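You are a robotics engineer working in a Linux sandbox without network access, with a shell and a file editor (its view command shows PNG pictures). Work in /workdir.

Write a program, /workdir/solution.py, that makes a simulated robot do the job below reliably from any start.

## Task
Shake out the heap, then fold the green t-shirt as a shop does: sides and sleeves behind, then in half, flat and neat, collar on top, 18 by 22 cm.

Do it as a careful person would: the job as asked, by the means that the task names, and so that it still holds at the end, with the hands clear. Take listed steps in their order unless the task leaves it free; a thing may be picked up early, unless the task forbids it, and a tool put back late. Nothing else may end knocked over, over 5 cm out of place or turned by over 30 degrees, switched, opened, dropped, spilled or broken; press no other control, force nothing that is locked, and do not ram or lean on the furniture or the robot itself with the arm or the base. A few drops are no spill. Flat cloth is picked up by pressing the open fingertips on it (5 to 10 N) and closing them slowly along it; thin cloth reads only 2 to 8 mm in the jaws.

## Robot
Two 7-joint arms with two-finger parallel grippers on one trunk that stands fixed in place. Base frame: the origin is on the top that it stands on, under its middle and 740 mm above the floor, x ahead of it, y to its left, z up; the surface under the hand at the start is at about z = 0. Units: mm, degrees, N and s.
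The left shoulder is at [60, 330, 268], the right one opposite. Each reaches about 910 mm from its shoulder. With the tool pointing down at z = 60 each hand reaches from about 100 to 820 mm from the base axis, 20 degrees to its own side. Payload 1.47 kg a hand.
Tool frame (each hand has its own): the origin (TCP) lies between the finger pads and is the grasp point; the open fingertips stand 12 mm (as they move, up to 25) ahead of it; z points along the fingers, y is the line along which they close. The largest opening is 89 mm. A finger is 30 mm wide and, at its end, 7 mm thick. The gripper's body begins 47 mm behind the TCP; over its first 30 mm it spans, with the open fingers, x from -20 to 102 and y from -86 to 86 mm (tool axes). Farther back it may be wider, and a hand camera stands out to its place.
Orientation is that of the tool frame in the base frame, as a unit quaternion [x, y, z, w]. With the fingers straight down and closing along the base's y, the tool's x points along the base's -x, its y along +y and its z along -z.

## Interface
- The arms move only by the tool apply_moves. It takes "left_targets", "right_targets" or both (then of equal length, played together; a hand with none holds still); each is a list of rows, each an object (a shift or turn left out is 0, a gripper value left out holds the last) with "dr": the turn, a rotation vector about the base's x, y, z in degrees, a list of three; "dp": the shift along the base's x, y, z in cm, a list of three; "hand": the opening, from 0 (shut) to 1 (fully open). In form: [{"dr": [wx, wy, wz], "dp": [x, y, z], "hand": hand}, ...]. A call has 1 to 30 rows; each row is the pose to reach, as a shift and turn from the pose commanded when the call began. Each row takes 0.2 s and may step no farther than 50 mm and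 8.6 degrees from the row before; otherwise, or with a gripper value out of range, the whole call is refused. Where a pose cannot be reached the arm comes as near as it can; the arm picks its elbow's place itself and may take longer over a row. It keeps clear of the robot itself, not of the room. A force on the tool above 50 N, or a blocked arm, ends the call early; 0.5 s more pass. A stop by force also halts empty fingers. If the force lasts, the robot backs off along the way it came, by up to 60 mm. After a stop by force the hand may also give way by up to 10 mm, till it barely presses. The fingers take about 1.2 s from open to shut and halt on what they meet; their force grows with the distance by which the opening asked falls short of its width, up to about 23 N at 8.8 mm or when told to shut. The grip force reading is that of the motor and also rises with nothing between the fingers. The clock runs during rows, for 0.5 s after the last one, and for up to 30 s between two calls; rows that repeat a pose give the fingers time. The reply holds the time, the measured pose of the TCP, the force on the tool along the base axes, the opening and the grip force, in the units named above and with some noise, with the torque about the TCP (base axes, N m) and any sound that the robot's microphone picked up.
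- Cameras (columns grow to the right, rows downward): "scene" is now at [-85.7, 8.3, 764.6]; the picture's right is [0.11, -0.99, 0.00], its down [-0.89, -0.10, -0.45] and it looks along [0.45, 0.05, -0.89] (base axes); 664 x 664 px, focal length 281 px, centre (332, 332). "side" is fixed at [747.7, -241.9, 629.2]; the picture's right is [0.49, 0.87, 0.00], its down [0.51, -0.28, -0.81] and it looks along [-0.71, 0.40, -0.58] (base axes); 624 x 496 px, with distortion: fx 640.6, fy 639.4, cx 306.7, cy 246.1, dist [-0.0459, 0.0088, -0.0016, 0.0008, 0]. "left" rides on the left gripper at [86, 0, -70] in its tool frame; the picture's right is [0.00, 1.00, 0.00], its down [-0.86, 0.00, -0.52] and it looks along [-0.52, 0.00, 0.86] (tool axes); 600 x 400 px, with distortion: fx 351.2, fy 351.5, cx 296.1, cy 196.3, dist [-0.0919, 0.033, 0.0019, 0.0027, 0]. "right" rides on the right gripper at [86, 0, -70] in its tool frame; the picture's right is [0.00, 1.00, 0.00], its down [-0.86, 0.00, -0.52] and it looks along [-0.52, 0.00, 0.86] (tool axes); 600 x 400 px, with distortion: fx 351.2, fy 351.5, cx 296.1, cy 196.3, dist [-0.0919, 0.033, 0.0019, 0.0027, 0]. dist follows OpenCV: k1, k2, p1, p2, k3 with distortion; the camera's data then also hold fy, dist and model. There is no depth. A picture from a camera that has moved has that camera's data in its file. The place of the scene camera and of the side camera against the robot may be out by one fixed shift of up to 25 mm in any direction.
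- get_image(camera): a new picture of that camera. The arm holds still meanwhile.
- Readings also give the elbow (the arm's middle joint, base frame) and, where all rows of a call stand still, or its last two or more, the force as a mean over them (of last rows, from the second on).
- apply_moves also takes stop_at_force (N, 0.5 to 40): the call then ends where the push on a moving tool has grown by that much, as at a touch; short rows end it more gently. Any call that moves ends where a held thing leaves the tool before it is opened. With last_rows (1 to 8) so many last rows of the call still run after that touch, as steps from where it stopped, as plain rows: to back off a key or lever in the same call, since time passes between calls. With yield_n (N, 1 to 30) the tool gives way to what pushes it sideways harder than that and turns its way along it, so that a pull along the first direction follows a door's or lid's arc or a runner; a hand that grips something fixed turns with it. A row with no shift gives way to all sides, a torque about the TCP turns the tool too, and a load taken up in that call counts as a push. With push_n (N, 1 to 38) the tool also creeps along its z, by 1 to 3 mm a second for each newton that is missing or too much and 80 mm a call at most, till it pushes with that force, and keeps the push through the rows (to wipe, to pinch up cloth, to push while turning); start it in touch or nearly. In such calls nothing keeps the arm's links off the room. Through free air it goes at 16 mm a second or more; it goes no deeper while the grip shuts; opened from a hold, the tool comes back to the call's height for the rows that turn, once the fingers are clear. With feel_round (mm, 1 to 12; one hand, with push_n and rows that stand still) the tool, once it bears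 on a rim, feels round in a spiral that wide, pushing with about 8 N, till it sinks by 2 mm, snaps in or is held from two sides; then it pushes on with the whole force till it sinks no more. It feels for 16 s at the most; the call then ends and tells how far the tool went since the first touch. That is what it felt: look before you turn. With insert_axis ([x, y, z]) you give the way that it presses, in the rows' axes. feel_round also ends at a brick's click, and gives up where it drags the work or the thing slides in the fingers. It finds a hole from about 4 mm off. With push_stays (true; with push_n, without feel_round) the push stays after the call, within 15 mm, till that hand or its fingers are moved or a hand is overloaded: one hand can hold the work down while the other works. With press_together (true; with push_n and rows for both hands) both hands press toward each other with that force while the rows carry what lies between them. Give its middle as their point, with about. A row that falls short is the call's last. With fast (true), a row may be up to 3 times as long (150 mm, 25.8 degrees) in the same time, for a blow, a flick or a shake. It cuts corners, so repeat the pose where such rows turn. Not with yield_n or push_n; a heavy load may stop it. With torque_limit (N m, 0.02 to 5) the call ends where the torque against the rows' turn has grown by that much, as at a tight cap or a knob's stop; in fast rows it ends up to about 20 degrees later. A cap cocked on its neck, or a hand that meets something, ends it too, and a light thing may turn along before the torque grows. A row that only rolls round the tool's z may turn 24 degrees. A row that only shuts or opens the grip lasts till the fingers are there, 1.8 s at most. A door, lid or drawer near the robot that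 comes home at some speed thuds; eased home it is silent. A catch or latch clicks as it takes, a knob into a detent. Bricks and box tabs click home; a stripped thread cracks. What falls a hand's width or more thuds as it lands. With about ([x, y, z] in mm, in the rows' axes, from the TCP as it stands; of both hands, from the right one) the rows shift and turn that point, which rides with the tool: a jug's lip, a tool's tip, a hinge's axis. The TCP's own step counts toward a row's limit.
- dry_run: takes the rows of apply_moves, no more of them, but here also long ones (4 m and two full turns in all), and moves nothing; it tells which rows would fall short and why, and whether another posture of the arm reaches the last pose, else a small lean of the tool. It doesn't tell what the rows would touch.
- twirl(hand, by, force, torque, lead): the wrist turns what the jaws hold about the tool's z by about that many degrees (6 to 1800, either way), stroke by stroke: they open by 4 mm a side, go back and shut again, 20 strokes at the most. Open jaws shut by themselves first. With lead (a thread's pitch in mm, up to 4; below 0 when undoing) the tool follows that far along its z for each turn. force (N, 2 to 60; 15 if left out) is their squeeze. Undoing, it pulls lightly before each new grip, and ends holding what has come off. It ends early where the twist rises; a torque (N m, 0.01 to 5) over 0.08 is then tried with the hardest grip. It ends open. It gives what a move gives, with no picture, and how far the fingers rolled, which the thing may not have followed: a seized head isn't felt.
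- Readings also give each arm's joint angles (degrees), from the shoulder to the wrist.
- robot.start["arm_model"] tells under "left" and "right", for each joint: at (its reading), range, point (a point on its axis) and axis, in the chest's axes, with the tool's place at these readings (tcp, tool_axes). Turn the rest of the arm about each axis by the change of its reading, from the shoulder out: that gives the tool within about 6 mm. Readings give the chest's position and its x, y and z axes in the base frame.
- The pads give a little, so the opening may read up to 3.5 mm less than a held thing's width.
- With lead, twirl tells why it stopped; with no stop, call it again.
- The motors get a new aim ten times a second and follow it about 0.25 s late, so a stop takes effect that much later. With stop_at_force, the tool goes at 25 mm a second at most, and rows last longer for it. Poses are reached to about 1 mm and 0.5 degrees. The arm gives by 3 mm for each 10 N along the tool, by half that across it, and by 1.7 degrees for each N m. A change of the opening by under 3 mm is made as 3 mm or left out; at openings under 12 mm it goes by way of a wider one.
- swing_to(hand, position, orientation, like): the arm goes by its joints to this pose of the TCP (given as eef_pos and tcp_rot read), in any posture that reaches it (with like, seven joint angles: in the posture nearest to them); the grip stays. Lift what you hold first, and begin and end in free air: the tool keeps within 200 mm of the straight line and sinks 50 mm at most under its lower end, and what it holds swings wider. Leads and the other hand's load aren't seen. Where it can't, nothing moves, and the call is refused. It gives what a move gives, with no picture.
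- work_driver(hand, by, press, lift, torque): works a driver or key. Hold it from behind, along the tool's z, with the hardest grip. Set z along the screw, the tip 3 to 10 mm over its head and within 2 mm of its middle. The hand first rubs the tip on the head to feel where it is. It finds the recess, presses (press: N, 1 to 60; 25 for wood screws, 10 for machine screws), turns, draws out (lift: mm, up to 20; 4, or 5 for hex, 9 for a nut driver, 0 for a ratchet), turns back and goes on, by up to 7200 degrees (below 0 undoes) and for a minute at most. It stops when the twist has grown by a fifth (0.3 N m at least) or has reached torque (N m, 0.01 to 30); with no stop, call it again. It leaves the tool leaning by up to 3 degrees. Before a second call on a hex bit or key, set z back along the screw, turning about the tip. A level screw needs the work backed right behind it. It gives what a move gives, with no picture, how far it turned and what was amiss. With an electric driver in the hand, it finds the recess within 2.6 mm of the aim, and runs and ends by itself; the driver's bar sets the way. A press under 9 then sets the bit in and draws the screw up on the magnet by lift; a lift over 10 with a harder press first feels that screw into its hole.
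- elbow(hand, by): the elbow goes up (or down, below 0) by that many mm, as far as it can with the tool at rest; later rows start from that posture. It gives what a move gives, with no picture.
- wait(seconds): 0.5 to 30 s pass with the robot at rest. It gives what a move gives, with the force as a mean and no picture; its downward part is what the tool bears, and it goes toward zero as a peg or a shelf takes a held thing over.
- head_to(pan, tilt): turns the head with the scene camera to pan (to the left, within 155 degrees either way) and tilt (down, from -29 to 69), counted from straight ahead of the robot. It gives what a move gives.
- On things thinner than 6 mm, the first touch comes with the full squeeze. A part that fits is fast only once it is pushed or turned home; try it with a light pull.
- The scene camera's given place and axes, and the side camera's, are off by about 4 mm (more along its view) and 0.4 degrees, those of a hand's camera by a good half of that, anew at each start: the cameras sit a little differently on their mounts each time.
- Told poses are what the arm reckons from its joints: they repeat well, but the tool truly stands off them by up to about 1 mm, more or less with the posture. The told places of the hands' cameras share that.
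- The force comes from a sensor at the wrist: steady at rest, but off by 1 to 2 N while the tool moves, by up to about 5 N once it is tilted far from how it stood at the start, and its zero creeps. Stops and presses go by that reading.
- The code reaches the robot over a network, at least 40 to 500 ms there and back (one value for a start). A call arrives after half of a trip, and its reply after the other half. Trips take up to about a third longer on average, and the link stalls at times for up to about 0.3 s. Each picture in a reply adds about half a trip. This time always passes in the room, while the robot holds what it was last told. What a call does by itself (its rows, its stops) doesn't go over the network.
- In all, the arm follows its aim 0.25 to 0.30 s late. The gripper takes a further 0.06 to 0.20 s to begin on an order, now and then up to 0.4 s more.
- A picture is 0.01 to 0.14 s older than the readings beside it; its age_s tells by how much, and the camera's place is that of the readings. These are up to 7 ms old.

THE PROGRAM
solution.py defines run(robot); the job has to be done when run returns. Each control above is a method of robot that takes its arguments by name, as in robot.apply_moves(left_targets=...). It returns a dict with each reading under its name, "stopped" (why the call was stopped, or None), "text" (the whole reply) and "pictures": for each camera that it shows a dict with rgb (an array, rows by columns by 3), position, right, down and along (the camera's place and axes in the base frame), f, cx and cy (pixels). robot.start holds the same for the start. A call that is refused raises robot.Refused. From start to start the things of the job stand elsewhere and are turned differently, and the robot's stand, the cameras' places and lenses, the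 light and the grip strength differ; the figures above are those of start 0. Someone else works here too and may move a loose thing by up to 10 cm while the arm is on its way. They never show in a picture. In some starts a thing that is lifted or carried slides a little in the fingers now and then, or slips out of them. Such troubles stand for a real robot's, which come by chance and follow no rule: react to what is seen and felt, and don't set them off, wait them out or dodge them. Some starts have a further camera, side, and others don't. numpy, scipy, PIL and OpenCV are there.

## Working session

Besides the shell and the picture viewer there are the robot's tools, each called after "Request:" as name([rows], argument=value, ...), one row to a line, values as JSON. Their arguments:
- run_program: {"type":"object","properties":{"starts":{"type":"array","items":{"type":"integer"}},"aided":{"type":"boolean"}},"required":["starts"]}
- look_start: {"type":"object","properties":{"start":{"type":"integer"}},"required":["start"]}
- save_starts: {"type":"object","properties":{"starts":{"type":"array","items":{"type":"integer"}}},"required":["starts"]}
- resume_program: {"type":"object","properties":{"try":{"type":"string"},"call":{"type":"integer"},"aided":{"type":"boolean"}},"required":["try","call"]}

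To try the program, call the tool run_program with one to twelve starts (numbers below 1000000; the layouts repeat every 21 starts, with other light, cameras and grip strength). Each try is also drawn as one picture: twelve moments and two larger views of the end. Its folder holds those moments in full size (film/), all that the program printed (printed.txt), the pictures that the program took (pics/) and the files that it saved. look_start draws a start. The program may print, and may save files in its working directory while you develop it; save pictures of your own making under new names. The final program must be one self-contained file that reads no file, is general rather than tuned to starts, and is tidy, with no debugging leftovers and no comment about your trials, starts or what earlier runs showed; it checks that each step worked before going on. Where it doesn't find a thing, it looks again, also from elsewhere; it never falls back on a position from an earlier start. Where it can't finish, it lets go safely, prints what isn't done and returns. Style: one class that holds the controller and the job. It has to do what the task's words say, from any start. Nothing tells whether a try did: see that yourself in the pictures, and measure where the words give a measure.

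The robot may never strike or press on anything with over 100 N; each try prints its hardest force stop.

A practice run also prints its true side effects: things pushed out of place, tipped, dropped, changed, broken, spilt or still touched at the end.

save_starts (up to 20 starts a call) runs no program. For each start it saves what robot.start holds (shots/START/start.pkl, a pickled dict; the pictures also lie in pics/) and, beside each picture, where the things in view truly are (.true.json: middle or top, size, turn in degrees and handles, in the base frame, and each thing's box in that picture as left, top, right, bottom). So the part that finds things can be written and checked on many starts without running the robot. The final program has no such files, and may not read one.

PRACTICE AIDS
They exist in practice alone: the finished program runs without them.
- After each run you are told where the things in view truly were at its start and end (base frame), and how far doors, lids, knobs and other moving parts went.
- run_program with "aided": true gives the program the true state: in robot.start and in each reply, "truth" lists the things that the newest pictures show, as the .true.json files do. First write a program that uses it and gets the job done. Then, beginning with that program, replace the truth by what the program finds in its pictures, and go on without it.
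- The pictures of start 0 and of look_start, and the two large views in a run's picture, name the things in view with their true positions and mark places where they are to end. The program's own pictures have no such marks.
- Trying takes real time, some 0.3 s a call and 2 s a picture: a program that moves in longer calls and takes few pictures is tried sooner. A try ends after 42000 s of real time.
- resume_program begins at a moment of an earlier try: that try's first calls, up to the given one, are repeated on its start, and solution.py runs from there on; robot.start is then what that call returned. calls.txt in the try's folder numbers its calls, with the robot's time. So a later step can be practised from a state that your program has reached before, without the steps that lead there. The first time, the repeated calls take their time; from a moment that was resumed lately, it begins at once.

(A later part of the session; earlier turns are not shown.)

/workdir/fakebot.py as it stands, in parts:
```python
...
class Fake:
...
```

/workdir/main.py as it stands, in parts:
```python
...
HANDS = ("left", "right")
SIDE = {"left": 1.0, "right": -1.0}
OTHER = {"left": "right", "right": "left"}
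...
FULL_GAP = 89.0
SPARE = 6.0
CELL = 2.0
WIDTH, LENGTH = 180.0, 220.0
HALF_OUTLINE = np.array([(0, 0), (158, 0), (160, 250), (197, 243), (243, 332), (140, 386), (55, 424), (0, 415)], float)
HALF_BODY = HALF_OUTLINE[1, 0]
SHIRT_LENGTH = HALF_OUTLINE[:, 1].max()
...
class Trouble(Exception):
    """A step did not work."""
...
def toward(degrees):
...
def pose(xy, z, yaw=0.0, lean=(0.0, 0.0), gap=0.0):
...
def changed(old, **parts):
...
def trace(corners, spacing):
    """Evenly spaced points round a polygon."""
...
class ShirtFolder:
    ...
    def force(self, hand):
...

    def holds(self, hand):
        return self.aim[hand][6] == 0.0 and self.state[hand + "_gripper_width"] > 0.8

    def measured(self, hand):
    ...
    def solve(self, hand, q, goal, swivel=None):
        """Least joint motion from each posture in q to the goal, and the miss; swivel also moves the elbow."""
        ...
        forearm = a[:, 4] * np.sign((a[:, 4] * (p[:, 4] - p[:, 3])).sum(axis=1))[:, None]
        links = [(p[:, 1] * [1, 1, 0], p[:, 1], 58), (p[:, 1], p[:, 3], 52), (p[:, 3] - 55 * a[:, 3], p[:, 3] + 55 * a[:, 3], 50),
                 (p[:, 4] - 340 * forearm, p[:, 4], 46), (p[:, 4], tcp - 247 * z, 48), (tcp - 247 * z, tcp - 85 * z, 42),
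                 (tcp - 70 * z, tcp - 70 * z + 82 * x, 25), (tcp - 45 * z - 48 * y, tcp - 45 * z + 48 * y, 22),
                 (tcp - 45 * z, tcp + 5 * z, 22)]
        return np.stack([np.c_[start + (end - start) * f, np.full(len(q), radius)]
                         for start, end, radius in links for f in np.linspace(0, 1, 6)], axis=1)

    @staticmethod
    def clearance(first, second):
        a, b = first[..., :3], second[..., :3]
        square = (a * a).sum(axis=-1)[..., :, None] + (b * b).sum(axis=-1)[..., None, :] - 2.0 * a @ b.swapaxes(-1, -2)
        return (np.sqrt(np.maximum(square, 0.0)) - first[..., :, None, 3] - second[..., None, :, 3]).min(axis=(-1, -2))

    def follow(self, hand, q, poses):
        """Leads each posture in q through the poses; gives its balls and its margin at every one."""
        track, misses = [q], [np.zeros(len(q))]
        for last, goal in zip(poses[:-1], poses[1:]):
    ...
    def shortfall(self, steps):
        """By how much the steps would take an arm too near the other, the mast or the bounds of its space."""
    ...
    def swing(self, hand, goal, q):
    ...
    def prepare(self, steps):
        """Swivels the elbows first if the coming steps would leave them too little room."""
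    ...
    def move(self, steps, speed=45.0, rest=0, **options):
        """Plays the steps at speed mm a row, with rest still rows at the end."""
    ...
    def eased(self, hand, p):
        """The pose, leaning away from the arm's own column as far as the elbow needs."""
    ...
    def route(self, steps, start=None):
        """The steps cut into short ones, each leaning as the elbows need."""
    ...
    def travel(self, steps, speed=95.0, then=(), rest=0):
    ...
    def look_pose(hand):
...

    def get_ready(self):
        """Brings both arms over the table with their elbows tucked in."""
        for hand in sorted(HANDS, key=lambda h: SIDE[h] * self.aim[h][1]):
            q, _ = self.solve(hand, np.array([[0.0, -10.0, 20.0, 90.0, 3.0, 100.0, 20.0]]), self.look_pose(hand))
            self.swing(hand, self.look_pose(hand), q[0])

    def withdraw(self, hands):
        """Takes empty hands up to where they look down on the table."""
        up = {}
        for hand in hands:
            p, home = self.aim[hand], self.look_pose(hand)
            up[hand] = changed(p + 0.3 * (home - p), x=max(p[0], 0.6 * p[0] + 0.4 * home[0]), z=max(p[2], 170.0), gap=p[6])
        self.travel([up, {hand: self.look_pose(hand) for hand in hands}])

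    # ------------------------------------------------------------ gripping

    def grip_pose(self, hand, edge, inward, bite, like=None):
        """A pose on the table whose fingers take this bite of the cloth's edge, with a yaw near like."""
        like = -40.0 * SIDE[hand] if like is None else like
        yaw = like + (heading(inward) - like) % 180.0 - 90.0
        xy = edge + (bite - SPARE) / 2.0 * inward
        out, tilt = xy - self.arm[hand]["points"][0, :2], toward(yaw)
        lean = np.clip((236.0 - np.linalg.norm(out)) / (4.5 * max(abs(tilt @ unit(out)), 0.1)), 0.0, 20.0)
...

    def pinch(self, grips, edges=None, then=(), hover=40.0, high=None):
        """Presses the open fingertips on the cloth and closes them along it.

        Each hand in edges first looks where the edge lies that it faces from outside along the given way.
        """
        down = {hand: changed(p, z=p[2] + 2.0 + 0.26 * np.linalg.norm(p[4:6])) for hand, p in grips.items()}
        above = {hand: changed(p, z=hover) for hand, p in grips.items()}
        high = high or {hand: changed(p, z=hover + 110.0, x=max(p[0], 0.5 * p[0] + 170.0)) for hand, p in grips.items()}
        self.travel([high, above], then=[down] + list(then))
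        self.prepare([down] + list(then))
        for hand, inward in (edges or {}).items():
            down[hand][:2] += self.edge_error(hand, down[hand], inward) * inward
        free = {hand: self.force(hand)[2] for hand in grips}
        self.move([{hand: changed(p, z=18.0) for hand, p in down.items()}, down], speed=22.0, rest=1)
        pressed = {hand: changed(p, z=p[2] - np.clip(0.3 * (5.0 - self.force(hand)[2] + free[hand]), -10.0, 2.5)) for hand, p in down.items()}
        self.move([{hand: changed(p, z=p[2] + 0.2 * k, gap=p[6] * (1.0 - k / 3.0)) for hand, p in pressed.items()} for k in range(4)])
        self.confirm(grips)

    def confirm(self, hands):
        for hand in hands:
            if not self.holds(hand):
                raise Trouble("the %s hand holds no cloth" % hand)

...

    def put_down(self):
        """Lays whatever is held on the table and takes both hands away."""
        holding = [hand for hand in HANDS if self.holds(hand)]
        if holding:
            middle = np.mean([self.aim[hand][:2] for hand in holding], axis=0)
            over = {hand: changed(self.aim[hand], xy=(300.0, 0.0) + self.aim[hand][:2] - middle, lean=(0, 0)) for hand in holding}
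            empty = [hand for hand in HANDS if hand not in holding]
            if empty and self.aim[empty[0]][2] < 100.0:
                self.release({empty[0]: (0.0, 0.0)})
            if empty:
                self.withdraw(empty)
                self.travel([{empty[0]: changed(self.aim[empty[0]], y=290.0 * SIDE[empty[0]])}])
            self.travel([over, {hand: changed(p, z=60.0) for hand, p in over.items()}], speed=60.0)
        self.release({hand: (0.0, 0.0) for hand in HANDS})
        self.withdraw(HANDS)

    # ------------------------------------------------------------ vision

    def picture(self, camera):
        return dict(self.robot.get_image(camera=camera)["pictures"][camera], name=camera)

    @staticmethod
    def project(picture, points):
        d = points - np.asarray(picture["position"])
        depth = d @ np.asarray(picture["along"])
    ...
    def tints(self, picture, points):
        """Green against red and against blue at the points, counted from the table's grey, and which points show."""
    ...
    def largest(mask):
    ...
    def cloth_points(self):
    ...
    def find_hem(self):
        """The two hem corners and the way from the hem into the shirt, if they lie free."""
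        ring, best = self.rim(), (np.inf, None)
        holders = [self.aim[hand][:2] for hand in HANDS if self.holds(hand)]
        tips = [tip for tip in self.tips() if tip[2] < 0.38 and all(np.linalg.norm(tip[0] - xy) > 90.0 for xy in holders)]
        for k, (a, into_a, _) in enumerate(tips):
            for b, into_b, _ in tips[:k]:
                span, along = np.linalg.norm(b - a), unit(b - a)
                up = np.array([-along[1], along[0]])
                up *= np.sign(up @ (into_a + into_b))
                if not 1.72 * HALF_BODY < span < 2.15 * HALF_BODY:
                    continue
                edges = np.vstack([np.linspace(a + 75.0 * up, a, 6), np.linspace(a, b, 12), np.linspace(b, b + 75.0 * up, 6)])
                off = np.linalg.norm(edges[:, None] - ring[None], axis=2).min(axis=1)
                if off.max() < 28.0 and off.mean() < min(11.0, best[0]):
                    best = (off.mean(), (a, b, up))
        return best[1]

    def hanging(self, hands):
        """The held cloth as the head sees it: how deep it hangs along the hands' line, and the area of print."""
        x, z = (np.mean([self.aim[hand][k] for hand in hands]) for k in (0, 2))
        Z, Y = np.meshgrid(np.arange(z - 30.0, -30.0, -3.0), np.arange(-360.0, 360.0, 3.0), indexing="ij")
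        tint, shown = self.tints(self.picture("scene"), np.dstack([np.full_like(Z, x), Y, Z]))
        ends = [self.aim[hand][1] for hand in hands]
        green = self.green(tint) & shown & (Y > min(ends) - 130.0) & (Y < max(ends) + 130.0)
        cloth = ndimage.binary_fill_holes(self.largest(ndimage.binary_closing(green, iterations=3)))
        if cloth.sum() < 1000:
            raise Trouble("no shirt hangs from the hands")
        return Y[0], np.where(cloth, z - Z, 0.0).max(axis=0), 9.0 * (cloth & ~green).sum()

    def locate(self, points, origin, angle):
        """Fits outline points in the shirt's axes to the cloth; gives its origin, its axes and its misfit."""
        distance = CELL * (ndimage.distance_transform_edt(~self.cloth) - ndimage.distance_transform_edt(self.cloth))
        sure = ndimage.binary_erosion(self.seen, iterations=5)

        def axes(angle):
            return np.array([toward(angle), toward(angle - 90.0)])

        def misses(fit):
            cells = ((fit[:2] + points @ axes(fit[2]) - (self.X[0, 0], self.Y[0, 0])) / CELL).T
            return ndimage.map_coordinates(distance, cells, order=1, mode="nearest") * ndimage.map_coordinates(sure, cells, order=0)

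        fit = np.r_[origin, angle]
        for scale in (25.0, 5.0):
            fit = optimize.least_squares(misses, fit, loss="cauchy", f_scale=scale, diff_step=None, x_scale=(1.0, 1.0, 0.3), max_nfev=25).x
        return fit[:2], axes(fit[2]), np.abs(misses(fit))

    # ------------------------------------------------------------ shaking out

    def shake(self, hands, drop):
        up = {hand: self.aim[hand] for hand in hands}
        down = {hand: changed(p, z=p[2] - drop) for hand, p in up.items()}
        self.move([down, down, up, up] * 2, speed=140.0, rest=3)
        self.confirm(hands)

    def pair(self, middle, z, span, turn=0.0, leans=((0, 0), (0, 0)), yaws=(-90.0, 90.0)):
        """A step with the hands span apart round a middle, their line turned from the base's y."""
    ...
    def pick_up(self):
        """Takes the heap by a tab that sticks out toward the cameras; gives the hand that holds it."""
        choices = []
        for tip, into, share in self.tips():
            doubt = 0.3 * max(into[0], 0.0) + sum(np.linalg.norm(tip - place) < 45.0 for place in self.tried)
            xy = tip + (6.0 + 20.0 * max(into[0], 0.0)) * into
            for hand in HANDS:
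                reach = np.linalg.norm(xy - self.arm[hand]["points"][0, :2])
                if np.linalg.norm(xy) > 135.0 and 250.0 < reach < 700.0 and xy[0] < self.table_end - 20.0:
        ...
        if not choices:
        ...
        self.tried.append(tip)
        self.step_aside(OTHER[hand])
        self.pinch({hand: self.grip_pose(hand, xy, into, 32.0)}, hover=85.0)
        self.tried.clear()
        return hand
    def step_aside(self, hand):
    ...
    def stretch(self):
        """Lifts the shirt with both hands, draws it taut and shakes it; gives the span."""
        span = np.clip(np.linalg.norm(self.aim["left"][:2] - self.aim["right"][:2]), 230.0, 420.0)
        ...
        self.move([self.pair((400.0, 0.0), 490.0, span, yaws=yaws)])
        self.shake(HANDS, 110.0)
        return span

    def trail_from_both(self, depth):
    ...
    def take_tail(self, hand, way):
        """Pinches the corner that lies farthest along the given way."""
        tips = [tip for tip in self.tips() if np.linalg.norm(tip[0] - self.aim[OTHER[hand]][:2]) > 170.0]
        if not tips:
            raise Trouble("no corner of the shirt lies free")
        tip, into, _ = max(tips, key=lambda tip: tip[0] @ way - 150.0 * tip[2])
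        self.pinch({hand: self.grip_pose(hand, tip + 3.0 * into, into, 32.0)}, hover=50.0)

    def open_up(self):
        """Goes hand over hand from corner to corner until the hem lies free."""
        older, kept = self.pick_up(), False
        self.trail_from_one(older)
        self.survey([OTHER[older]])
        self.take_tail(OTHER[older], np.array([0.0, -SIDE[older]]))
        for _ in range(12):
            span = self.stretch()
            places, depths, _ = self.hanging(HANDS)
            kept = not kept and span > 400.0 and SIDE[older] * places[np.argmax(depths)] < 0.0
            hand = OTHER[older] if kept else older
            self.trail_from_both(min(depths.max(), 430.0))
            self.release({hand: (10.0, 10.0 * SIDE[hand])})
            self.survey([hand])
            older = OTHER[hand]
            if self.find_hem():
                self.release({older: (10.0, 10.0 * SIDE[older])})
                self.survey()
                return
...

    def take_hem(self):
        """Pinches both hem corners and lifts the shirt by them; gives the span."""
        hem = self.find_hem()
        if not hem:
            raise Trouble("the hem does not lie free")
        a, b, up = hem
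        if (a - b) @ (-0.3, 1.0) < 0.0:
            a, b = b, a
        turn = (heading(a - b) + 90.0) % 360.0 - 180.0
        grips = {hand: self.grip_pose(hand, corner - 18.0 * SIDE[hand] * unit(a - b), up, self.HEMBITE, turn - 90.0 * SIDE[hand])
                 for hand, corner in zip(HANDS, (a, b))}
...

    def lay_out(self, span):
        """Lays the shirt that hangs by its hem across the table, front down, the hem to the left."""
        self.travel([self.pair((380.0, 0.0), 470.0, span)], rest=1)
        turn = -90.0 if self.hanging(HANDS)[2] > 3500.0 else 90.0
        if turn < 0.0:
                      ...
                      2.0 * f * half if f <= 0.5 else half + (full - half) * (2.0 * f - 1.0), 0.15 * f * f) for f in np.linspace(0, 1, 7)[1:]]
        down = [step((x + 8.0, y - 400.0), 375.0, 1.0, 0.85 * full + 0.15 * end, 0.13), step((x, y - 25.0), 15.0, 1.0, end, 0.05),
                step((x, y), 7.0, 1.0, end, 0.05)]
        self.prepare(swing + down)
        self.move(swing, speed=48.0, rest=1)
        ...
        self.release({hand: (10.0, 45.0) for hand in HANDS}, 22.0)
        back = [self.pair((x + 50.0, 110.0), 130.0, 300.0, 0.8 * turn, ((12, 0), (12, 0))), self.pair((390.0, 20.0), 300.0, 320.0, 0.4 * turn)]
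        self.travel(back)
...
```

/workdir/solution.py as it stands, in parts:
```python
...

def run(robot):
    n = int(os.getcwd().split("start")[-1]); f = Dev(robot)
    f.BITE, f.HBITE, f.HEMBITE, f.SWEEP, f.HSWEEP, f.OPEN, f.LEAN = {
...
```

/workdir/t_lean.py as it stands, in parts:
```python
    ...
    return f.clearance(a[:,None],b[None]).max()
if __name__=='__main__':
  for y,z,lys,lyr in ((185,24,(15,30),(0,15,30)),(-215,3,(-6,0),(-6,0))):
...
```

```bash
cd /workdir; cp main.py main_009.py; python - <<'EOF'
s=open('main.py').read()
def rep(a,b,cnt=1):
    global s
    assert s.count(a)>=1,a
    s=s.replace(a,b) if cnt==0 else s.replace(a,b,cnt)
def between(a,b,new):
    global s
    i=s.index(a); j=s.index(b,i) if b else len(s)
    s=s[:i]+new+s[j:]

rep('''    def holds(self, hand):
        return self.aim[hand][6] == 0.0 and self.state[hand + "_gripper_width"] > 0.8
''','''    def holds(self, hand, thickness=0.9):
        return self.aim[hand][6] == 0.0 and self.state[hand + "_gripper_width"] > thickness
''')

between('    def get_ready(self):','    # ------------------------------------------------------------ gripping','''    def get_ready(self):
        """Swings both arms over the table with their elbows tucked in."""
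        for hand in sorted(HANDS, key=lambda h: SIDE[h] * self.aim[h][1]):
            q, _ = self.solve(hand, np.array([[0.0, -10.0, 20.0, 90.0, 3.0, 100.0, 20.0]]), self.look_pose(hand))
            self.swing(hand, self.look_pose(hand), q[0])

    def withdraw(self, hands):
        """Takes empty hands up to where they look down on the table, together or else one after the other."""
        ways = {}
        for hand in hands:
            p, home = self.aim[hand], self.look_pose(hand)
            if np.abs(p - home)[:6].max() > 1.0 or p[6]:
                ways[hand] = changed(p + 0.3 * (home - p), x=max(p[0], 0.6 * p[0] + 0.4 * home[0]), z=max(p[2], 170.0), gap=p[6]), home
        if ways:
            orders = [[{hand: way[k] for hand, way in ways.items()} for k in (0, 1)]]
            orders += [[{hand: p} for hand in order for p in ways[hand]] for order in (list(ways), list(ways)[::-1])]
            self.travel(min(orders, key=lambda steps: max(self.shortfall(self.route(steps)), 0.0)))

''')

between('    def pinch(self,','    def confirm(self','''    def pinch(self, grips, edges=(), then=(), hover=40.0, high=None, tries=3):
        """Presses the open fingertips on the cloth and closes them along it; gives the poses in which they took it.

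        Each hand in edges first looks where the edge lies that it faces from outside along the given way.
        A hand that gets less than two layers takes a wider bite.
        """
        taken = {hand: changed(p, z=p[2] + 1.2 + 0.26 * abs(p[4:6] @ toward(p[3]))) for hand, p in grips.items()}
        high = high or {hand: changed(p, z=hover + 110.0, x=max(p[0], 0.5 * p[0] + 170.0)) for hand, p in grips.items()}
        self.travel([high, {hand: changed(p, z=hover) for hand, p in grips.items()}], then=[taken] + list(then))
        self.prepare([taken] + list(then))
        down = dict(taken)
        for attempt in range(tries):
            if attempt:
                for hand, p in down.items():
                    p[:2] += 4.0 * edges[hand] if hand in edges else 0.0
                    p[6] += 8.0
                opened = {hand: changed(self.aim[hand], gap=p[6]) for hand, p in down.items()}
                self.move([opened, opened, {hand: changed(p, z=hover) for hand, p in down.items()}])
            for hand in down.keys() & edges:
                down[hand][:2] += self.edge_error(hand, down[hand], edges[hand]) * edges[hand]
            free = {hand: self.force(hand)[2] for hand in down}
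            self.move([{hand: changed(p, z=18.0) for hand, p in down.items()}, down], speed=22.0, rest=1)
            pressed = {hand: changed(p, z=p[2] - np.clip(0.35 * (7.5 - self.force(hand)[2] + free[hand]), -10.0, 3.0)) for hand, p in down.items()}
            self.close(pressed)
            down = {hand: p for hand, p in down.items() if not self.holds(hand, 1.5)}
            if not down:
                break
        self.confirm(grips)
        return taken

    def close(self, pressed):
        self.move([{hand: changed(p, gap=p[6] * share) for hand, p in pressed.items()} for share in self.CLOSE])

''')

between('    def put_down(self):','    # ------------------------------------------------------------ vision','''    def put_down(self):
        """Lays whatever is held on the table and takes both hands away."""
        holding = [hand for hand in HANDS if self.holds(hand)]
        try:
            if any(self.aim[hand][2] > 130.0 for hand in holding):
                for hand in set(HANDS) - set(holding):
                    self.release({hand: (0.0, 0.0)})
                    self.withdraw([hand])
                    self.step_aside(hand)
                middle = np.mean([self.aim[hand][:2] for hand in holding], axis=0)
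                over = {hand: changed(self.aim[hand], xy=(300.0, 0.0) + self.aim[hand][:2] - middle, lean=(0, 0)) for hand in holding}
                self.travel([over, {hand: changed(p, z=60.0) for hand, p in over.items()}], speed=60.0)
            self.release(dict.fromkeys(HANDS, (0.0, 0.0)))
            self.withdraw(HANDS)
        except Trouble:
            rise = {hand: np.clip(150.0 - self.aim[hand][2], 0.0, 120.0) for hand in HANDS}
            self.call("apply_moves", **{hand + "_targets": [{"dp": [0.0, 0.0, k * rise[hand] / 30.0], "hand": 0.5} for k in (0, 0, 1, 2, 3)]
                                        for hand in HANDS})
            self.aim = {hand: self.measured(hand) for hand in HANDS}
            self.get_ready()

''')

# hem must face the robot
rep('''                if not 1.72 * HALF_BODY < span < 2.15 * HALF_BODY:
''','''                if up[0] < 0.9 or not 1.72 * HALF_BODY < span < 2.15 * HALF_BODY:
''')
rep('''"""The two hem corners and the way from the hem into the shirt, if they lie free."""''','''"""The two hem corners and the way from the hem into the shirt, if they lie free and toward the robot."""''')

between('    def locate(self,','    # ------------------------------------------------------------ shaking out','''    def locate(self, near):
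        """Fits the shirt's outline to cloth that is folded in up to the near line; gives origin, axes and the body's misfit."""
        distance = CELL * (ndimage.distance_transform_edt(~self.cloth) - ndimage.distance_transform_edt(self.cloth))
        sure = ndimage.binary_erosion(self.seen, iterations=5)
        outline = trace(np.vstack([HALF_OUTLINE, HALF_OUTLINE[-2:0:-1] * (-1.0, 1.0)]), 8.0)
        outline = outline[(outline[:, 0] > (near + 20.0 if near > -HALF_BODY else near - 5.0)) & (outline[:, 0] < HALF_BODY + 5.0)]
        points = self.cloth_points()
        hem = np.percentile(points[:, 1], 99)
        side = points[np.argsort(np.abs(points[:, 1] - hem + 150.0))[:3000], 0].min()

        def axes(angle):
            return np.array([toward(angle), toward(angle - 90.0)])

        def sample(image, fit):
            cells = ((fit[:2] + outline @ axes(fit[2]) - (self.X[0, 0], self.Y[0, 0])) / CELL).T
            return ndimage.map_coordinates(image, cells, order=1, mode="nearest")

        fit = np.array([side - near, hem, 0.0])
        for scale in (25.0, 5.0):
            shown = sample(sure.astype(float), fit) > 0.5
            fit = optimize.least_squares(lambda f: sample(distance, f) * shown, fit, loss="cauchy", f_scale=scale,
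                                         x_scale=(1.0, 1.0, 0.3), max_nfev=25).x
        return fit[:2], axes(fit[2]), np.abs(sample(distance, fit))[shown].mean() if shown.sum() > 40 else np.inf

    def rectangle(self):
        """The rectangle round the cloth: its middle, its axes (across, up), its size and the share of it that is filled."""
        points = self.cloth_points()
        middle, _, angle = cv2.minAreaRect(points.astype(np.float32))
        axes = np.array([toward((angle + 45.0) % 90.0 - 45.0), toward((angle + 45.0) % 90.0 - 135.0)])
        size = np.ptp(points @ axes.T, axis=0)
        return np.array(middle), axes, size, len(points) * CELL ** 2 / np.prod(size + CELL)

    @staticmethod
    def extent(own, way, places):
        """How far points in the shirt's axes reach along one of these axes, either way, at places on the other."""
        beside = own[:, int(way[0] != 0)]
        return np.array([(own[np.abs(beside - place) < 2.5] @ way).max(initial=-999.0) for place in places])

''')

rep('''self.pinch({hand: self.grip_pose(hand, xy, into, 32.0)}, hover=85.0)''','''self.pinch({hand: self.grip_pose(hand, xy, into, 32.0)}, hover=85.0, tries=1)''')
rep('''        tips = [tip for tip in self.tips() if np.linalg.norm(tip[0] - self.aim[OTHER[hand]][:2]) > 170.0]
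''','''        holder = self.aim[OTHER[hand]][:2]
        tips = [tip for tip in self.tips() if np.linalg.norm(tip[0] - holder) > 170.0]
''')
rep('''key=lambda tip: tip[0] @ way - 150.0 * tip[2])''','''key=lambda tip: tip[0] @ way + 0.4 * abs((tip[0] - holder) @ way[::-1]) - 150.0 * tip[2])''')
rep('''"""Pinches the corner that lies farthest along the given way."""''','''"""Pinches the corner that lies farthest along the given way and aside from the holding hand."""''')
rep('''hover=50.0)''','''hover=50.0, tries=2)''')
rep('''draws it taut and shakes it; gives the span."""''','''draws it taut and shakes it."""''')
rep('''        self.shake(HANDS, 110.0)
        return span
''','''        self.shake(HANDS, 110.0)
''')
between('    def open_up(self):','    def take_hem(self):','''    def open_up(self):
        """Goes hand over hand from corner to corner until the hem lies free."""
        hand = self.pick_up()
        self.trail_from_one(hand)
        self.survey([OTHER[hand]])
        self.take_tail(OTHER[hand], np.array([0.0, -SIDE[hand]]))
        for _ in range(10):
            self.stretch()
            self.trail_from_both(min(self.hanging()[0], 430.0))
            self.release({hand: (10.0, 10.0 * SIDE[hand])})
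            self.survey([hand])
            if self.find_hem():
                break
            self.take_tail(hand, np.array([-1.0, 0.0]))
            hand = OTHER[hand]
        self.put_down()

''')
between('    def hanging(self','    def locate(self','''    def hanging(self):
        """The cloth between the hands as the head sees it: how deep it hangs, and the area of print."""
        x, _, z = (self.aim["left"] + self.aim["right"])[:3] / 2.0
        Z, Y = np.meshgrid(np.arange(z - 30.0, -30.0, -3.0), np.arange(-360.0, 360.0, 3.0), indexing="ij")
        tint, shown = self.tints(self.picture("scene"), np.dstack([np.full_like(Z, x), Y, Z]))
        green = self.green(tint) & shown & (Y > self.aim["right"][1] - 130.0) & (Y < self.aim["left"][1] + 130.0)
        cloth = ndimage.binary_fill_holes(self.largest(ndimage.binary_closing(green, iterations=3)))
        if cloth.sum() < 1000:
            raise Trouble("no shirt hangs from the hands")
        return z - Z[cloth].min(), 9.0 * (cloth & ~green).sum()

''')
rep('''        hem = self.find_hem()
        if not hem:
            raise Trouble("the hem does not lie free")
        a, b, up = hem
        if (a - b) @ (-0.3, 1.0) < 0.0:
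''','''        a, b, up = self.find_hem()
        if a[1] < b[1]:
''')
rep('''up, self.HEMBITE, turn''','''up, BITE, turn''')
rep('''SPARE = 6.0
''','''BITE, SPARE = 20.0, 6.0
''')
rep('''    def lay_out(self, span):
        """Lays the shirt that hangs by its hem across the table, front down, the hem to the left."""
''','''    def lay_out(self):
        """Lifts the shirt by its hem and lays it across the table, front down, the hem to the left."""
        span = self.take_hem()
''')
rep('self.hanging(HANDS)[2]','self.hanging()[1]')
between('        down = [step((x + 8.0','        self.prepare(swing + down)','''        down = [step((x + aside, y - 25.0 - z), z, 1.0, end + share * (full - end), 0.05 + 0.1 * share)
                for aside, z, share in self.LAY]
        x += self.LAY[-1][0]
        down += [step((x, y - 25.0), 15.0, 1.0, end, 0.05), step((x, y), 7.0, 1.0, end, 0.05)]
''')
rep('''self.pair((x + 50.0, 110.0), 130.0''','''self.pair((380.0, 110.0), 130.0''')

between('    @staticmethod\n    def outline(',None,'''    def lies_flat(self):
        _, axes, misfit = self.locate(-HALF_BODY)
        print("flat?", axes[0].round(3), round(misfit, 1), self.print.sum() * CELL ** 2)
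        return misfit < 7.0 and abs(axes[0, 1]) < 0.2 and self.print.sum() * CELL ** 2 < 2000.0

    def near_fold(self):
        """The origin and axes of the shirt with one side folded in, where that fold lies and whether it is sound."""
        origin, axes, misfit = self.locate(-WIDTH / 2.0)
        own = (self.cloth_points() - origin) @ axes.T
        edge = -np.median(self.extent(own, (-1, 0), np.arange(90.0, 311.0, 20.0)))
        print("one side?", origin.round(), axes[0].round(3), round(misfit, 1), round(edge), round(own[:, 0].min()))
        return origin, axes, edge, misfit < 7.0 and abs(edge + WIDTH / 2.0) < 16.0 and own[:, 0].min() > edge - 22.0

    def lies_half_folded(self):
        return self.near_fold()[3]

    def lies_as_strip(self):
        _, _, size, fill = self.rectangle()
        print("strip?", size.round(), round(fill, 2))
        return abs(size[0] - WIDTH - 3.0) < 20.0 and abs(size[1] - SHIRT_LENGTH - 8.0) < 25.0 and fill > 0.83

    def lies_folded(self):
        _, _, size, fill = self.rectangle()
        print("folded?", size.round(), round(fill, 2), self.print.sum() * CELL ** 2)
        return np.abs(size - (WIDTH, LENGTH) - 6.0).max() < 15.0 and fill > 0.85 and self.print.sum() * CELL ** 2 > 8000.0

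    def fold_side(self, side, origin, axes, line, middle_x):
        """Draws the shirt by one side until its middle lies at middle_x, then folds that side and its sleeve in at the line."""
        own = (self.cloth_points() - origin) @ axes.T
        hem = -np.median(self.extent(own, (0, -1), side * np.array([110.0, 125.0, 140.0])))
        corner = np.array([side * np.median(self.extent(own, (side, 0), hem + np.array([9.0, 17.0, 25.0]))), hem + 17.0])
        x = (origin + own @ axes)[:, 0]
        upper = own[(own[:, 1] > 0.55 * SHIRT_LENGTH) & (x < self.table_end - 14.0)]
        tip = upper[np.argsort(upper @ (side, 0.5))[-6:]].mean(axis=0) + (side * 2.0, self.SEAM)
        if side < 0.0:
            middle_x = max(middle_x, 42.0 - self.SBITE - tip[0])
        pull = max(side * (middle_x - (origin + 330.0 * axes[1])[0]), 0.0) + (BITE + SPARE) / 2.0
        inward = -side * axes[0]
        grips = {hand: self.grip_pose(hand, origin + spot @ axes, inward, bite, -90.0 * SIDE[hand])
                 for hand, spot, bite in (("left", corner, BITE), ("right", tip, self.SBITE))}
        leans = {(-1.0, "left"): ((16, -18), (24, -8), (30, 0), (20, 0)), (-1.0, "right"): ((38, -12), (38, 5), (32, 10), (20, 0)),
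                 (1.0, "left"): ((0, 0), (0, 0), (-8, -4), (-12, -8)), (1.0, "right"): ((-16, 0), (-12, 0), (-8, 4), (-12, 8))}
        ends = {"left": 13.0, "right": 17.0 if side < 0.0 else self.ZREL}

        def turn_over(grips):
            steps = [{}, {}, {}, {}]
            for hand, p in grips.items():
                across, up = (p[:2] + p[6] / 2.0 * inward - origin) @ axes.T
                flap = side * (across - line)
                way = ((flap, 10.0), (0.45 * flap, 8.0 + 0.5 * flap), (-0.4 * flap, 12.0 + 0.6 * flap), (-flap - 12.0 - 4.0 * side, ends[hand]))
                for step, (out, z), lean in zip(steps, way, leans[side, hand]):
                    step[hand] = pose(origin + (line + side * (pull + out), up) @ axes, z, p[3], lean)
            return steps

        edges = {hand: inward for hand, p in grips.items() if p[0] < self.table_end - 25.0}
        steps = turn_over(self.pinch(grips, edges, turn_over(grips)))
        self.move(steps[:1], speed=25.0)
        self.move(steps[1:], speed=25.0)
        self.confirm(HANDS)
        self.note()
        self.release({hand: self.SWEEP * inward for hand in HANDS}, self.OPEN)

    def fold_near_side(self):
        origin, axes, _ = self.locate(-HALF_BODY)
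        self.fold_side(-1.0, origin, axes, -WIDTH / 2.0, np.clip(self.table_end - 265.0, 238.0, 260.0))

    def draw_in(self, origin, axes, edge, distance):
        """Draws the shirt toward the robot by its folded edge."""
        grips = {hand: self.grip_pose(hand, origin + (edge, up) @ axes, axes[0], BITE, -90.0 * SIDE[hand])
                 for hand, up in (("left", 70.0), ("right", 330.0))}
        drawn = {hand: self.eased(hand, changed(p, xy=p[:2] - (distance, 0.0), z=8.0, gap=0.0)) for hand, p in grips.items()}
        self.pinch(grips, dict.fromkeys(HANDS, axes[0]), [drawn])
        self.move([drawn], speed=25.0)
        self.confirm(HANDS)
        self.release(dict.fromkeys(HANDS, (0.0, 0.0)), 30.0)

    def fold_far_side(self):
        origin, axes, edge, _ = self.near_fold()
        overhang = (origin + HALF_OUTLINE @ axes)[:, 0].max() + 16.0 - self.table_end
        if overhang > self.DRAW:
            self.draw_in(origin, axes, edge, overhang)
            self.survey()
            origin, axes, edge, sound = self.near_fold()
            if not sound:
                raise Trouble("the first fold has come apart")
        self.fold_side(1.0, origin, axes, edge + WIDTH - 2.0, min(self.table_end - 108.0, 320.0))

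    def fold_in_half(self):
        """Carries the collar end over onto the hem."""
        middle, axes, _, _ = self.rectangle()
        own = (self.cloth_points() - middle) @ axes.T
        centre = np.mean(np.percentile(own[:, 0], (2, 98)))
        hem = -np.median(self.extent(own, (0, -1), centre + np.arange(-70.0, 71.0, 20.0)))
        leans = self.HLEANS
        grips = {}
        for hand in HANDS:
            across = centre + self.HACROSS * SIDE[hand]
            shoulder = np.median(self.extent(own, (0, 1), across + np.array([-8.0, 0.0, 8.0])))
            grip = self.grip_pose(hand, middle + (across, shoulder) @ axes, -axes[1], self.HBITE, 0.0 if hand == "left" else 180.0)
            grips[hand] = changed(grip, z=1.0, lean=leans[hand][0])

        def turn_over(grips):
            steps = [{}, {}, {}]
            for hand, p in grips.items():
                across, start = (p[:2] - p[6] / 2.0 * axes[1] - middle) @ axes.T
                end = hem + own[:, 1].max() - start - 6.0
                for step, (share, z), lean in zip(steps, ((0.25, 146.0), (0.65, 159.0), (1.0, self.HZ)), leans[hand][1:]):
                    step[hand] = pose(middle + (across, start + share * (end - start)) @ axes, z, p[3], lean)
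            return steps

        self.travel([{"right": pose((400.0, -170.0), 260.0, 90.0, gap=grips["right"][6])},
                     {"right": changed(grips["right"], x=grips["right"][0] + 35.0, y=-170.0, z=100.0, lean=(8, 0))}])
        high = {"left": changed(grips["left"], x=grips["left"][0] + 70.0, y=-150.0, z=120.0, lean=(14, 0))}
        steps = turn_over(self.pinch(grips, dict.fromkeys(HANDS, -axes[1]), turn_over(grips), high=high))
        self.move(steps[:2], speed=30.0)
        self.note()
        self.move(steps[2:], speed=30.0)
        self.confirm(HANDS)
        self.note()
        self.release({hand: -self.HSWEEP * axes[1] for hand in HANDS}, self.OPEN)
        self.travel([{"left": pose((440.0, 220.0), 130.0, 0.0, (0, 10), 46.0), "right": pose((260.0, 0.0), 130.0, 150.0, gap=46.0)}])

    def run(self):
        """Goes through the stages, looks at the result of each and begins anew where the shirt has come to lie wrongly."""
        stages = (("shaking out", self.open_up, self.find_hem),
                  ("laying flat", self.lay_out, self.lies_flat),
                  ("folding the near side", self.fold_near_side, self.lies_half_folded),
                  ("folding the far side", self.fold_far_side, self.lies_as_strip),
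                  ("folding in half", self.fold_in_half, self.lies_folded))
        self.get_ready()
        self.survey()
        done, repeated = 0, False
        while done < len(stages):
            name, act, worked = stages[done]
            if self.state["time_s"] > self.LIMIT and done == 0:
                print("Not done: the shirt is not folded.")
                return
            try:
                act()
                self.survey()
            except Trouble as trouble:
                print("Trouble in %s: %s." % (name, trouble))
                self.put_down()
                self.survey()
            if worked():
                done, repeated = done + 1, False
            elif done and not repeated and stages[done - 1][2]():
                repeated = True
            else:
                done, repeated = 0, False
        print("The shirt is folded.")
''')
open('main.py','w').write(s)
EOF
cat > dev.py <<'EOF'


import os, time
class Stop(Exception): pass
H1 = {"left": ((4, -5), (16, -5), (14, 5), (12, 25)), "right": ((0, -5), (12, 0), (5, 2), (-8, 15))}
H2 = {"left": ((8, -5), (16, -5), (14, 5), (12, 25)), "right": ((6, -5), (12, 0), (5, 2), (-8, 15))}
L0, L1, L2 = ((8., 375., .85), (0., 100., .2)), ((8., 385., .85), (73., 275., .55), (66., 100., .2)), ((8., 400., .9), (70., 190., .4), (66., 100., .2))
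class Hooks:
    LIMIT, CLOSE, LAY, SEAM, SBITE, ZREL, SWEEP, OPEN, DRAW = 1e9, (1., .66, .33, 0.), L1, -2., 22., 24., 15., 28., 12.
    HLEANS, HACROSS, HBITE, HZ, HSWEEP = H1, 56., 20., 22., 45.
class Dev(Hooks, ShirtFolder):
    truth = None
    PUSH, CAP = False, 400.
    def log(self, *a):
        with open("log.txt", "a") as f:
            print(*a, file=f)
    def call(self, name, **arguments):
        if self.state["time_s"] > self.CAP: raise Stop()
        t = time.time(); s = super().call(name, **arguments)
        import sys
        who = [f for f in (sys._getframe(k).f_code.co_name for k in range(1, 6)) if f not in ("move", "travel", "swing", "call")][0]
        extra = [l for l in s["text"].split("\n") if not l.startswith(("left_", "right_", "time", "chest", "head", "stop")) and "allow a turn" not in l]
        self.log("%-14s %s real %.0f t %.1f %s %s" % (who, name[:5], time.time() - t, s["time_s"], (s["stopped"] or "")[:110], extra or ""),
                 *["%s %s F%s w%.1f el%s" % (h[0], self.measured(h)[:6].round().astype(int).tolist(), s[h + "_contact_force"], s[h + "_gripper_width"],
                                             np.round(s[h + "_elbow"]).astype(int).tolist()) for h in HANDS])
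        return s
    def close(self, pressed):
        if self.PUSH:
            self.move([{hand: changed(p, gap=p[6] * share) for hand, p in pressed.items()} for share in self.CLOSE], push_n=7.0)
        else:
            super().close(pressed)
    def picture(self, camera):
        reply = self.robot.get_image(camera=camera)
        t = (reply.get("truth") or [None])[0]
        if t:
            self.truth = t
            self.log("   truth", camera, np.array(t["own_corners"]).astype(int).tolist(), t["neck"], t["lies_open"], t["top_z"], np.array(t["corners"]).astype(int)[:, :2].tolist())
        return dict(reply["pictures"][camera], name=camera)
    def note(self):
        for c in HANDS: self.robot.get_image(camera=c)
        self.picture("side" if "side" in self.robot.start["pictures"] else "scene")
    def hanging(self):
        out = super().hanging(); self.log("   hanging", out)
        if self.truth:
            C = np.array(self.truth["own_corners"], float)
            self.log("   held", {h: set(np.flatnonzero(np.linalg.norm(C - self.aim[h][:3], axis=1) < 75).tolist()) for h in HANDS}, "low", int(np.argmin(C[:, 2])), "span", round(self.aim["left"][1] - self.aim["right"][1]))
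        return out
    def find_hem(self):
        out = super().find_hem(); self.log("   hem", out); return out
    def edge_error(self, hand, *a):
        e = super().edge_error(hand, *a); self.log("   edge_error", hand, e); return e
    def pinch(self, grips, *a, **k):
        self.log("   pinch", {h: p.round().tolist() for h, p in grips.items()}); return super().pinch(grips, *a, **k)
    def put_down(self):
        import sys; self.log("   PUT DOWN", sys.exc_info()[1]); super().put_down()
    def lies_folded(self):
        ok = super().lies_folded(); print("folded ok", ok)
        middle, axes, size, _ = self.rectangle()
        if size[1] > 280: return ok
        self.note()
        # low, slanting look at the packet, then pats
        self.CAP += 40
        self.travel([{"left": pose(middle + (30., 0.), 200., 0., gap=60.)}]); self.picture("left")
        for d in ((50., 85.), (-50., 85.), (-30., 10.), (30., 10.), (55., -85.), (-55., -85.)):
            p = pose(middle + np.array(d) @ axes, 55., 0., gap=30.)
            self.travel([{"left": p}]); self.move([{"left": changed(p, z=7.)}, {"left": changed(p, z=7.)}, {"left": p}], speed=30.)
        self.survey(); super().lies_folded(); self.note()
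        return True

def run(robot):
    n = int(os.getcwd().split("start")[-1]); f = Dev(robot)
    for k, v in {
        0: dict(LAY=L1),
        1: dict(LAY=L1, CLOSE=(1., 0.), HLEANS=H2, HACROSS=67., HBITE=34., SWEEP=45.),
        2: dict(LAY=L2, PUSH=True, HZ=30.),
        3: dict(LAY=L2, CLOSE=(1., .5, 0.), HLEANS=H2, HACROSS=67., HBITE=34., SBITE=28., DRAW=999.),
        4: dict(LAY=L1, CLOSE=(1., 0.), HLEANS=H2, HACROSS=67., HBITE=22., SEAM=4., SBITE=26.),
        5: dict(LAY=L2, CLOSE=(1., .5, 0.), PUSH=True, HBITE=26., SWEEP=30., ZREL=30., SEAM=-8.)}[n % 6].items(): setattr(f, k, v)
    try:
        f.run()
    except Stop:
        print("capped")
    finally:
        f.note(); print("table end", f.table_end)
EOF
cat main.py dev.py > solution.py
cat > t_mc.py <<'EOF'
import sys,traceback,collections,time
import numpy as np, cv2
import solution as S
from fakebot import Fake
WHOLE=np.vstack([S.HALF_OUTLINE,S.HALF_OUTLINE[-2:0:-1]*(-1,1)])
class Fail(Exception): pass
class T(getattr(S,'Hooks',object).__class__('H',(getattr(S,'Hooks',object),),{}),S.ShirtFolder):
    def edge_error(s,*a): return s.rng.uniform(-5,5)
    def note(s): pass
    def poly(s,P):
        m=np.zeros(s.X.shape,np.uint8); c=((np.array(P)-(s.X[0,0],s.Y[0,0]))/S.CELL)[:,::-1]; cv2.fillPoly(m,[np.round(c).astype(np.int32)],1); s.cloth=m>0; s.seen=(s.X<s.table_end)&(s.X>50); s.cloth&=s.seen; s.print=s.cloth&(s.folded)
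    def survey(s,hands=S.HANDS,*a,**k):
        s.withdraw(hands); s.robot.t+=.5*len(hands)
        if s.shape is not None: s.poly(s.shape)
    def pick_up(s):
        s.picks+=1
        if s.picks>1: s.why=s.why or 'restart'; raise Fail()
        r=s.rng; c=np.array([r.uniform(230,s.table_end-130),r.uniform(-110,110)]); a=np.arange(14)*360/14+r.uniform(0,360)
        s.poly([c+(80 if k%2 else r.uniform(90,135))*S.toward(t) for k,t in enumerate(a)]); return super().pick_up()
    def trail_from_one(s,h):
        super().trail_from_one(h); r=s.rng; g=S.SIDE[h]; tip=np.array([320+r.uniform(-50,50),g*(-150+r.uniform(-40,100))]); d=90*g+r.uniform(-50,50)
        s.shape=[tip,tip+90*S.toward(d-40),s.aim[h][:2],tip+90*S.toward(d+40)][::1]
    def hanging(s):
        s.robot.t+=.5
        return s.rng.uniform(200,400),s.rng.choice([0,9000])
    def stretch(s):
        s.robot.span=s.rng.uniform(290,460); return super().stretch()
    def trail_from_both(s,d):
        super().trail_from_both(d); r=s.rng; s.loops-=1
        if s.loops==0:
            c=np.array([205+r.uniform(-25,40),r.uniform(-40,40)]); t=r.uniform(-15,15); u=S.toward(t); v=S.toward(t+90)
            s.shape=[c+157*v,c+157*v+200*u,c-157*v+200*u,c-157*v]
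        else:
            tip=np.array([205+r.uniform(-30,50),r.uniform(-130,130)]); d=r.uniform(-35,35)
            s.shape=[tip,tip+120*S.toward(d-45),s.aim['right'][:2]*.8+tip*.2,s.aim['left'][:2]*.8+tip*.2,tip+120*S.toward(d+45)]
    def release(s,away,*a):
        s.last=dict(s.aim); return super().release(away,*a)
    def lay_out(s):
        super().lay_out(); r=s.rng; t=r.uniform(-4,4); s.A=np.array([S.toward(t),S.toward(t-90)]); s.O=np.array([(s.last['left'][0]+s.last['right'][0])/2+r.uniform(-10,10),200+r.uniform(-14,14)])
        W=WHOLE.copy()
        if r.random()<.4: W[:,0]=np.maximum(W[:,0],-200)
        s.shape=s.O+W@s.A
    def fold_side(s,side,origin,axes,line,mx):
        super().fold_side(side,origin,axes,line,mx)
        s.O=s.O+((s.last['left'][:2]-s.O)@s.A[0]-(side*(180-138)-side*(12+4*side)))*s.A[0]
        s.W=WHOLE.copy(); s.W[:,0]=np.clip(s.W[:,0],-90,90 if side>0 else 999); s.shape=s.O+s.W@s.A
    def draw_in(s,origin,axes,edge,d):
        super().draw_in(origin,axes,edge,d); s.O=s.O-(d+12,0); s.shape=s.O+s.W@s.A
    def fold_in_half(s):
        super().fold_in_half(); s.shape=s.O+np.array([(-90,0),(90,0),(90,220),(-90,220)])@s.A; s.folded=True
    def put_down(s):
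        tb=sys.exc_info()[2]
        if tb: s.where=[f.name for f in traceback.extract_tb(tb)][1:-1]; s.why=str(sys.exc_info()[1]); s.at={h:p.round().astype(int).tolist() for h,p in s.aim.items()}
        super().put_down()
    def get_ready(s):
        s.readies+=1; super().get_ready()
def trial(seed,verbose=False,**hooks):
    rng=np.random.default_rng(seed); r=Fake(seed%21); f=T(r); f.rng=rng; f.table_end=float(rng.choice([435,455,500,505])); f.loops=int(rng.integers(1,4)); f.folded=False; f.picks=f.readies=0
    f.shape=[(250,-50),(350,-50),(350,50),(250,50)]; f.why=f.where=f.at=None
    if hasattr(S,'VARIANTS'):
        for k,v in S.VARIANTS[seed%len(S.VARIANTS)].items(): setattr(f,k,v)
    import io,contextlib
    o=io.StringIO()
    try:
        with contextlib.redirect_stdout(o): f.run()
    except S.Trouble as e:
        print(seed,'UNCAUGHT',e,[x.name for x in traceback.extract_tb(sys.exc_info()[2])][2:-1])
    except Fail: pass
    print(seed,f.table_end,'t %.0f calls %d'%(r.t,r.calls),{k:round(float(v)) for k,v in r.worst.items()},'ready',f.readies,*( (f.why,f.where,f.at) if f.why else ('ok',)),flush=True)
    if verbose or f.why=='restart': print(o.getvalue())
if __name__=='__main__':
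    for k in range(int(sys.argv[1]),int(sys.argv[2])): trial(k,len(sys.argv)>3)
EOF
python - <<'EOF'
s=open('/workdir/dev.py').read()
i=s.index('    for k, v in {'); j=s.index('[n % 6]')
body=s[i+len('    for k, v in '):j]
s=s[:i]+'    for k, v in VARIANTS'+s[j:]
s=s.replace('def run(robot):','VARIANTS = '+body+'\ndef run(robot):')
open('/workdir/dev.py','w').write(s)
EOF
cat main.py dev.py > solution.py; (python t_mc.py 0 6 > mc1.txt 2>&1 & python t_mc.py 6 12 > mc2.txt 2>&1; wait); cat mc1.txt mc2.txt | cut -c1-400
```

```text
0 505.0 t 153 calls 66 {'miss': 2, 'room': -4, 'arms': 28} ready 1 the arms have too little room for a move ['lay_out', 'lay_out', 'travel'] {'left': [542, 225, 47, -176, 0, 8, 22], 'right': [260, 225, 47, 0, 10, 0, 22]}
1 455.0 t 144 calls 63 {'miss': 2, 'room': 0, 'arms': 28} ready 1 the arms have too little room for a move ['lay_out', 'lay_out', 'release', 'release'] {'left': [250, 180, 7, 0, 12, -10, 0], 'right': [532, 180, 7, 176, 2, 0, 0]}
2 505.0 t 122 calls 52 {'miss': 2, 'room': 0, 'arms': 28} ready 1 the arms have too little room for a move ['lay_out', 'lay_out', 'release', 'release'] {'left': [250, 180, 7, 0, 12, -10, 0], 'right': [532, 180, 7, 176, 2, 0, 0]}
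3 505.0 t 125 calls 54 {'miss': 2, 'room': 0, 'arms': 28} ready 1 the arms have too little room for a move ['lay_out', 'lay_out', 'release', 'release'] {'left': [250, 180, 7, 0, 12, -10, 0], 'right': [532, 180, 7, 176, 2, 0, 0]}
4 500.0 t 174 calls 75 {'miss': 2, 'room': -1, 'arms': 28} ready 1 the arms have too little room for a move ['lay_out', 'lay_out', 'release', 'release'] {'left': [250, 180, 7, 0, 12, -10, 0], 'right': [532, 180, 7, 176, 2, 0, 0]}
5 500.0 t 176 calls 76 {'miss': 2, 'room': 0, 'arms': 28} ready 1 the arms have too little room for a move ['lay_out', 'lay_out', 'release', 'release'] {'left': [250, 180, 7, 0, 12, -10, 0], 'right': [532, 180, 7, 176, 2, 0, 0]}
6 455.0 t 149 calls 64 {'miss': 2, 'room': -1, 'arms': 28} ready 1 the arms have too little room for a move ['lay_out', 'lay_out', 'release', 'release'] {'left': [250, 180, 7, 0, 12, -10, 0], 'right': [532, 180, 7, 176, 2, 0, 0]}
7 505.0 t 144 calls 63 {'miss': 2, 'room': -5, 'arms': 36} ready 1 the arms have too little room for a move ['lay_out', 'lay_out', 'travel'] {'left': [542, 225, 47, -176, 0, 8, 22], 'right': [260, 225, 47, 0, 10, 0, 22]}
8 500.0 t 125 calls 54 {'miss': 2, 'room': -1, 'arms': 28} ready 1 the arms have too little room for a move ['lay_out', 'lay_out', 'release', 'release'] {'left': [250, 180, 7, 0, 12, -10, 0], 'right': [532, 180, 7, 176, 2, 0, 0]}
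9 455.0 t 177 calls 77 {'miss': 2, 'room': 0, 'arms': 28} ready 1 the arms have too little room for a move ['lay_out', 'lay_out', 'release', 'release'] {'left': [250, 180, 7, 0, 12, -10, 0], 'right': [532, 180, 7, 176, 2, 0, 0]}
10 505.0 t 168 calls 75 {'miss': 2, 'room': 0, 'arms': 28} ready 1 the arms have too little room for a move ['lay_out', 'lay_out', 'release', 'release'] {'left': [250, 180, 7, 0, 12, -10, 0], 'right': [532, 180, 7, 176, 2, 0, 0]}
11 435.0 t 119 calls 52 {'miss': 2, 'room': 2, 'arms': 35} ready 1 the arms have too little room for a move ['lay_out', 'lay_out', 'travel'] {'left': [542, 225, 47, -176, 0, 8, 22], 'right': [260, 225, 47, 0, 10, 0, 22]}
```

```bash
cd /workdir; cat t_dbg.py; grep -n "625" main.py; python - <<'EOF'
import json,glob
for n in (2,6,9,14,20):
    for f in glob.glob(f'/workdir/shots/{n}/pics/*scene*.png')[:1]: print(f)
EOF
```

```text
from t_mc import *
np.set_printoptions(linewidth=200,suppress=True,precision=0)
import functools; print=functools.partial(print,file=sys.stderr)
old=T.shortfall
def check(s,steps):
    v=old(s,steps)
    if v>0:
        rows=s.rows(steps,35.,15.); F={h:s.follow(h,s.joints(h)[None],rows[h]) for h in S.HANDS}
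        print('mutual',s.clearance(F['left'][0],F['right'][0]).ravel())
        for h in S.HANDS:
            print(h,'q0',s.joints(h),'margin',F[h][1].ravel()); print('   elbow',F[h][0][::3,0,11,:3].astype(int).tolist()); print('   ',np.array(rows[h][::4]).astype(int).tolist())
    return v
T.shortfall=check
for k in sys.argv[1:]: trial(int(k))
186:            (np.minimum(625.0 - moving[..., 0], 485.0 - np.abs(moving[..., 1])) - moving[..., 3]).min(axis=1)])
/workdir/shots/2/pics/000_scene.png
/workdir/shots/6/pics/000_scene.png
/workdir/shots/9/pics/000_scene.png
/workdir/shots/14/pics/000_scene.png
/workdir/shots/20/pics/000_scene.png
```

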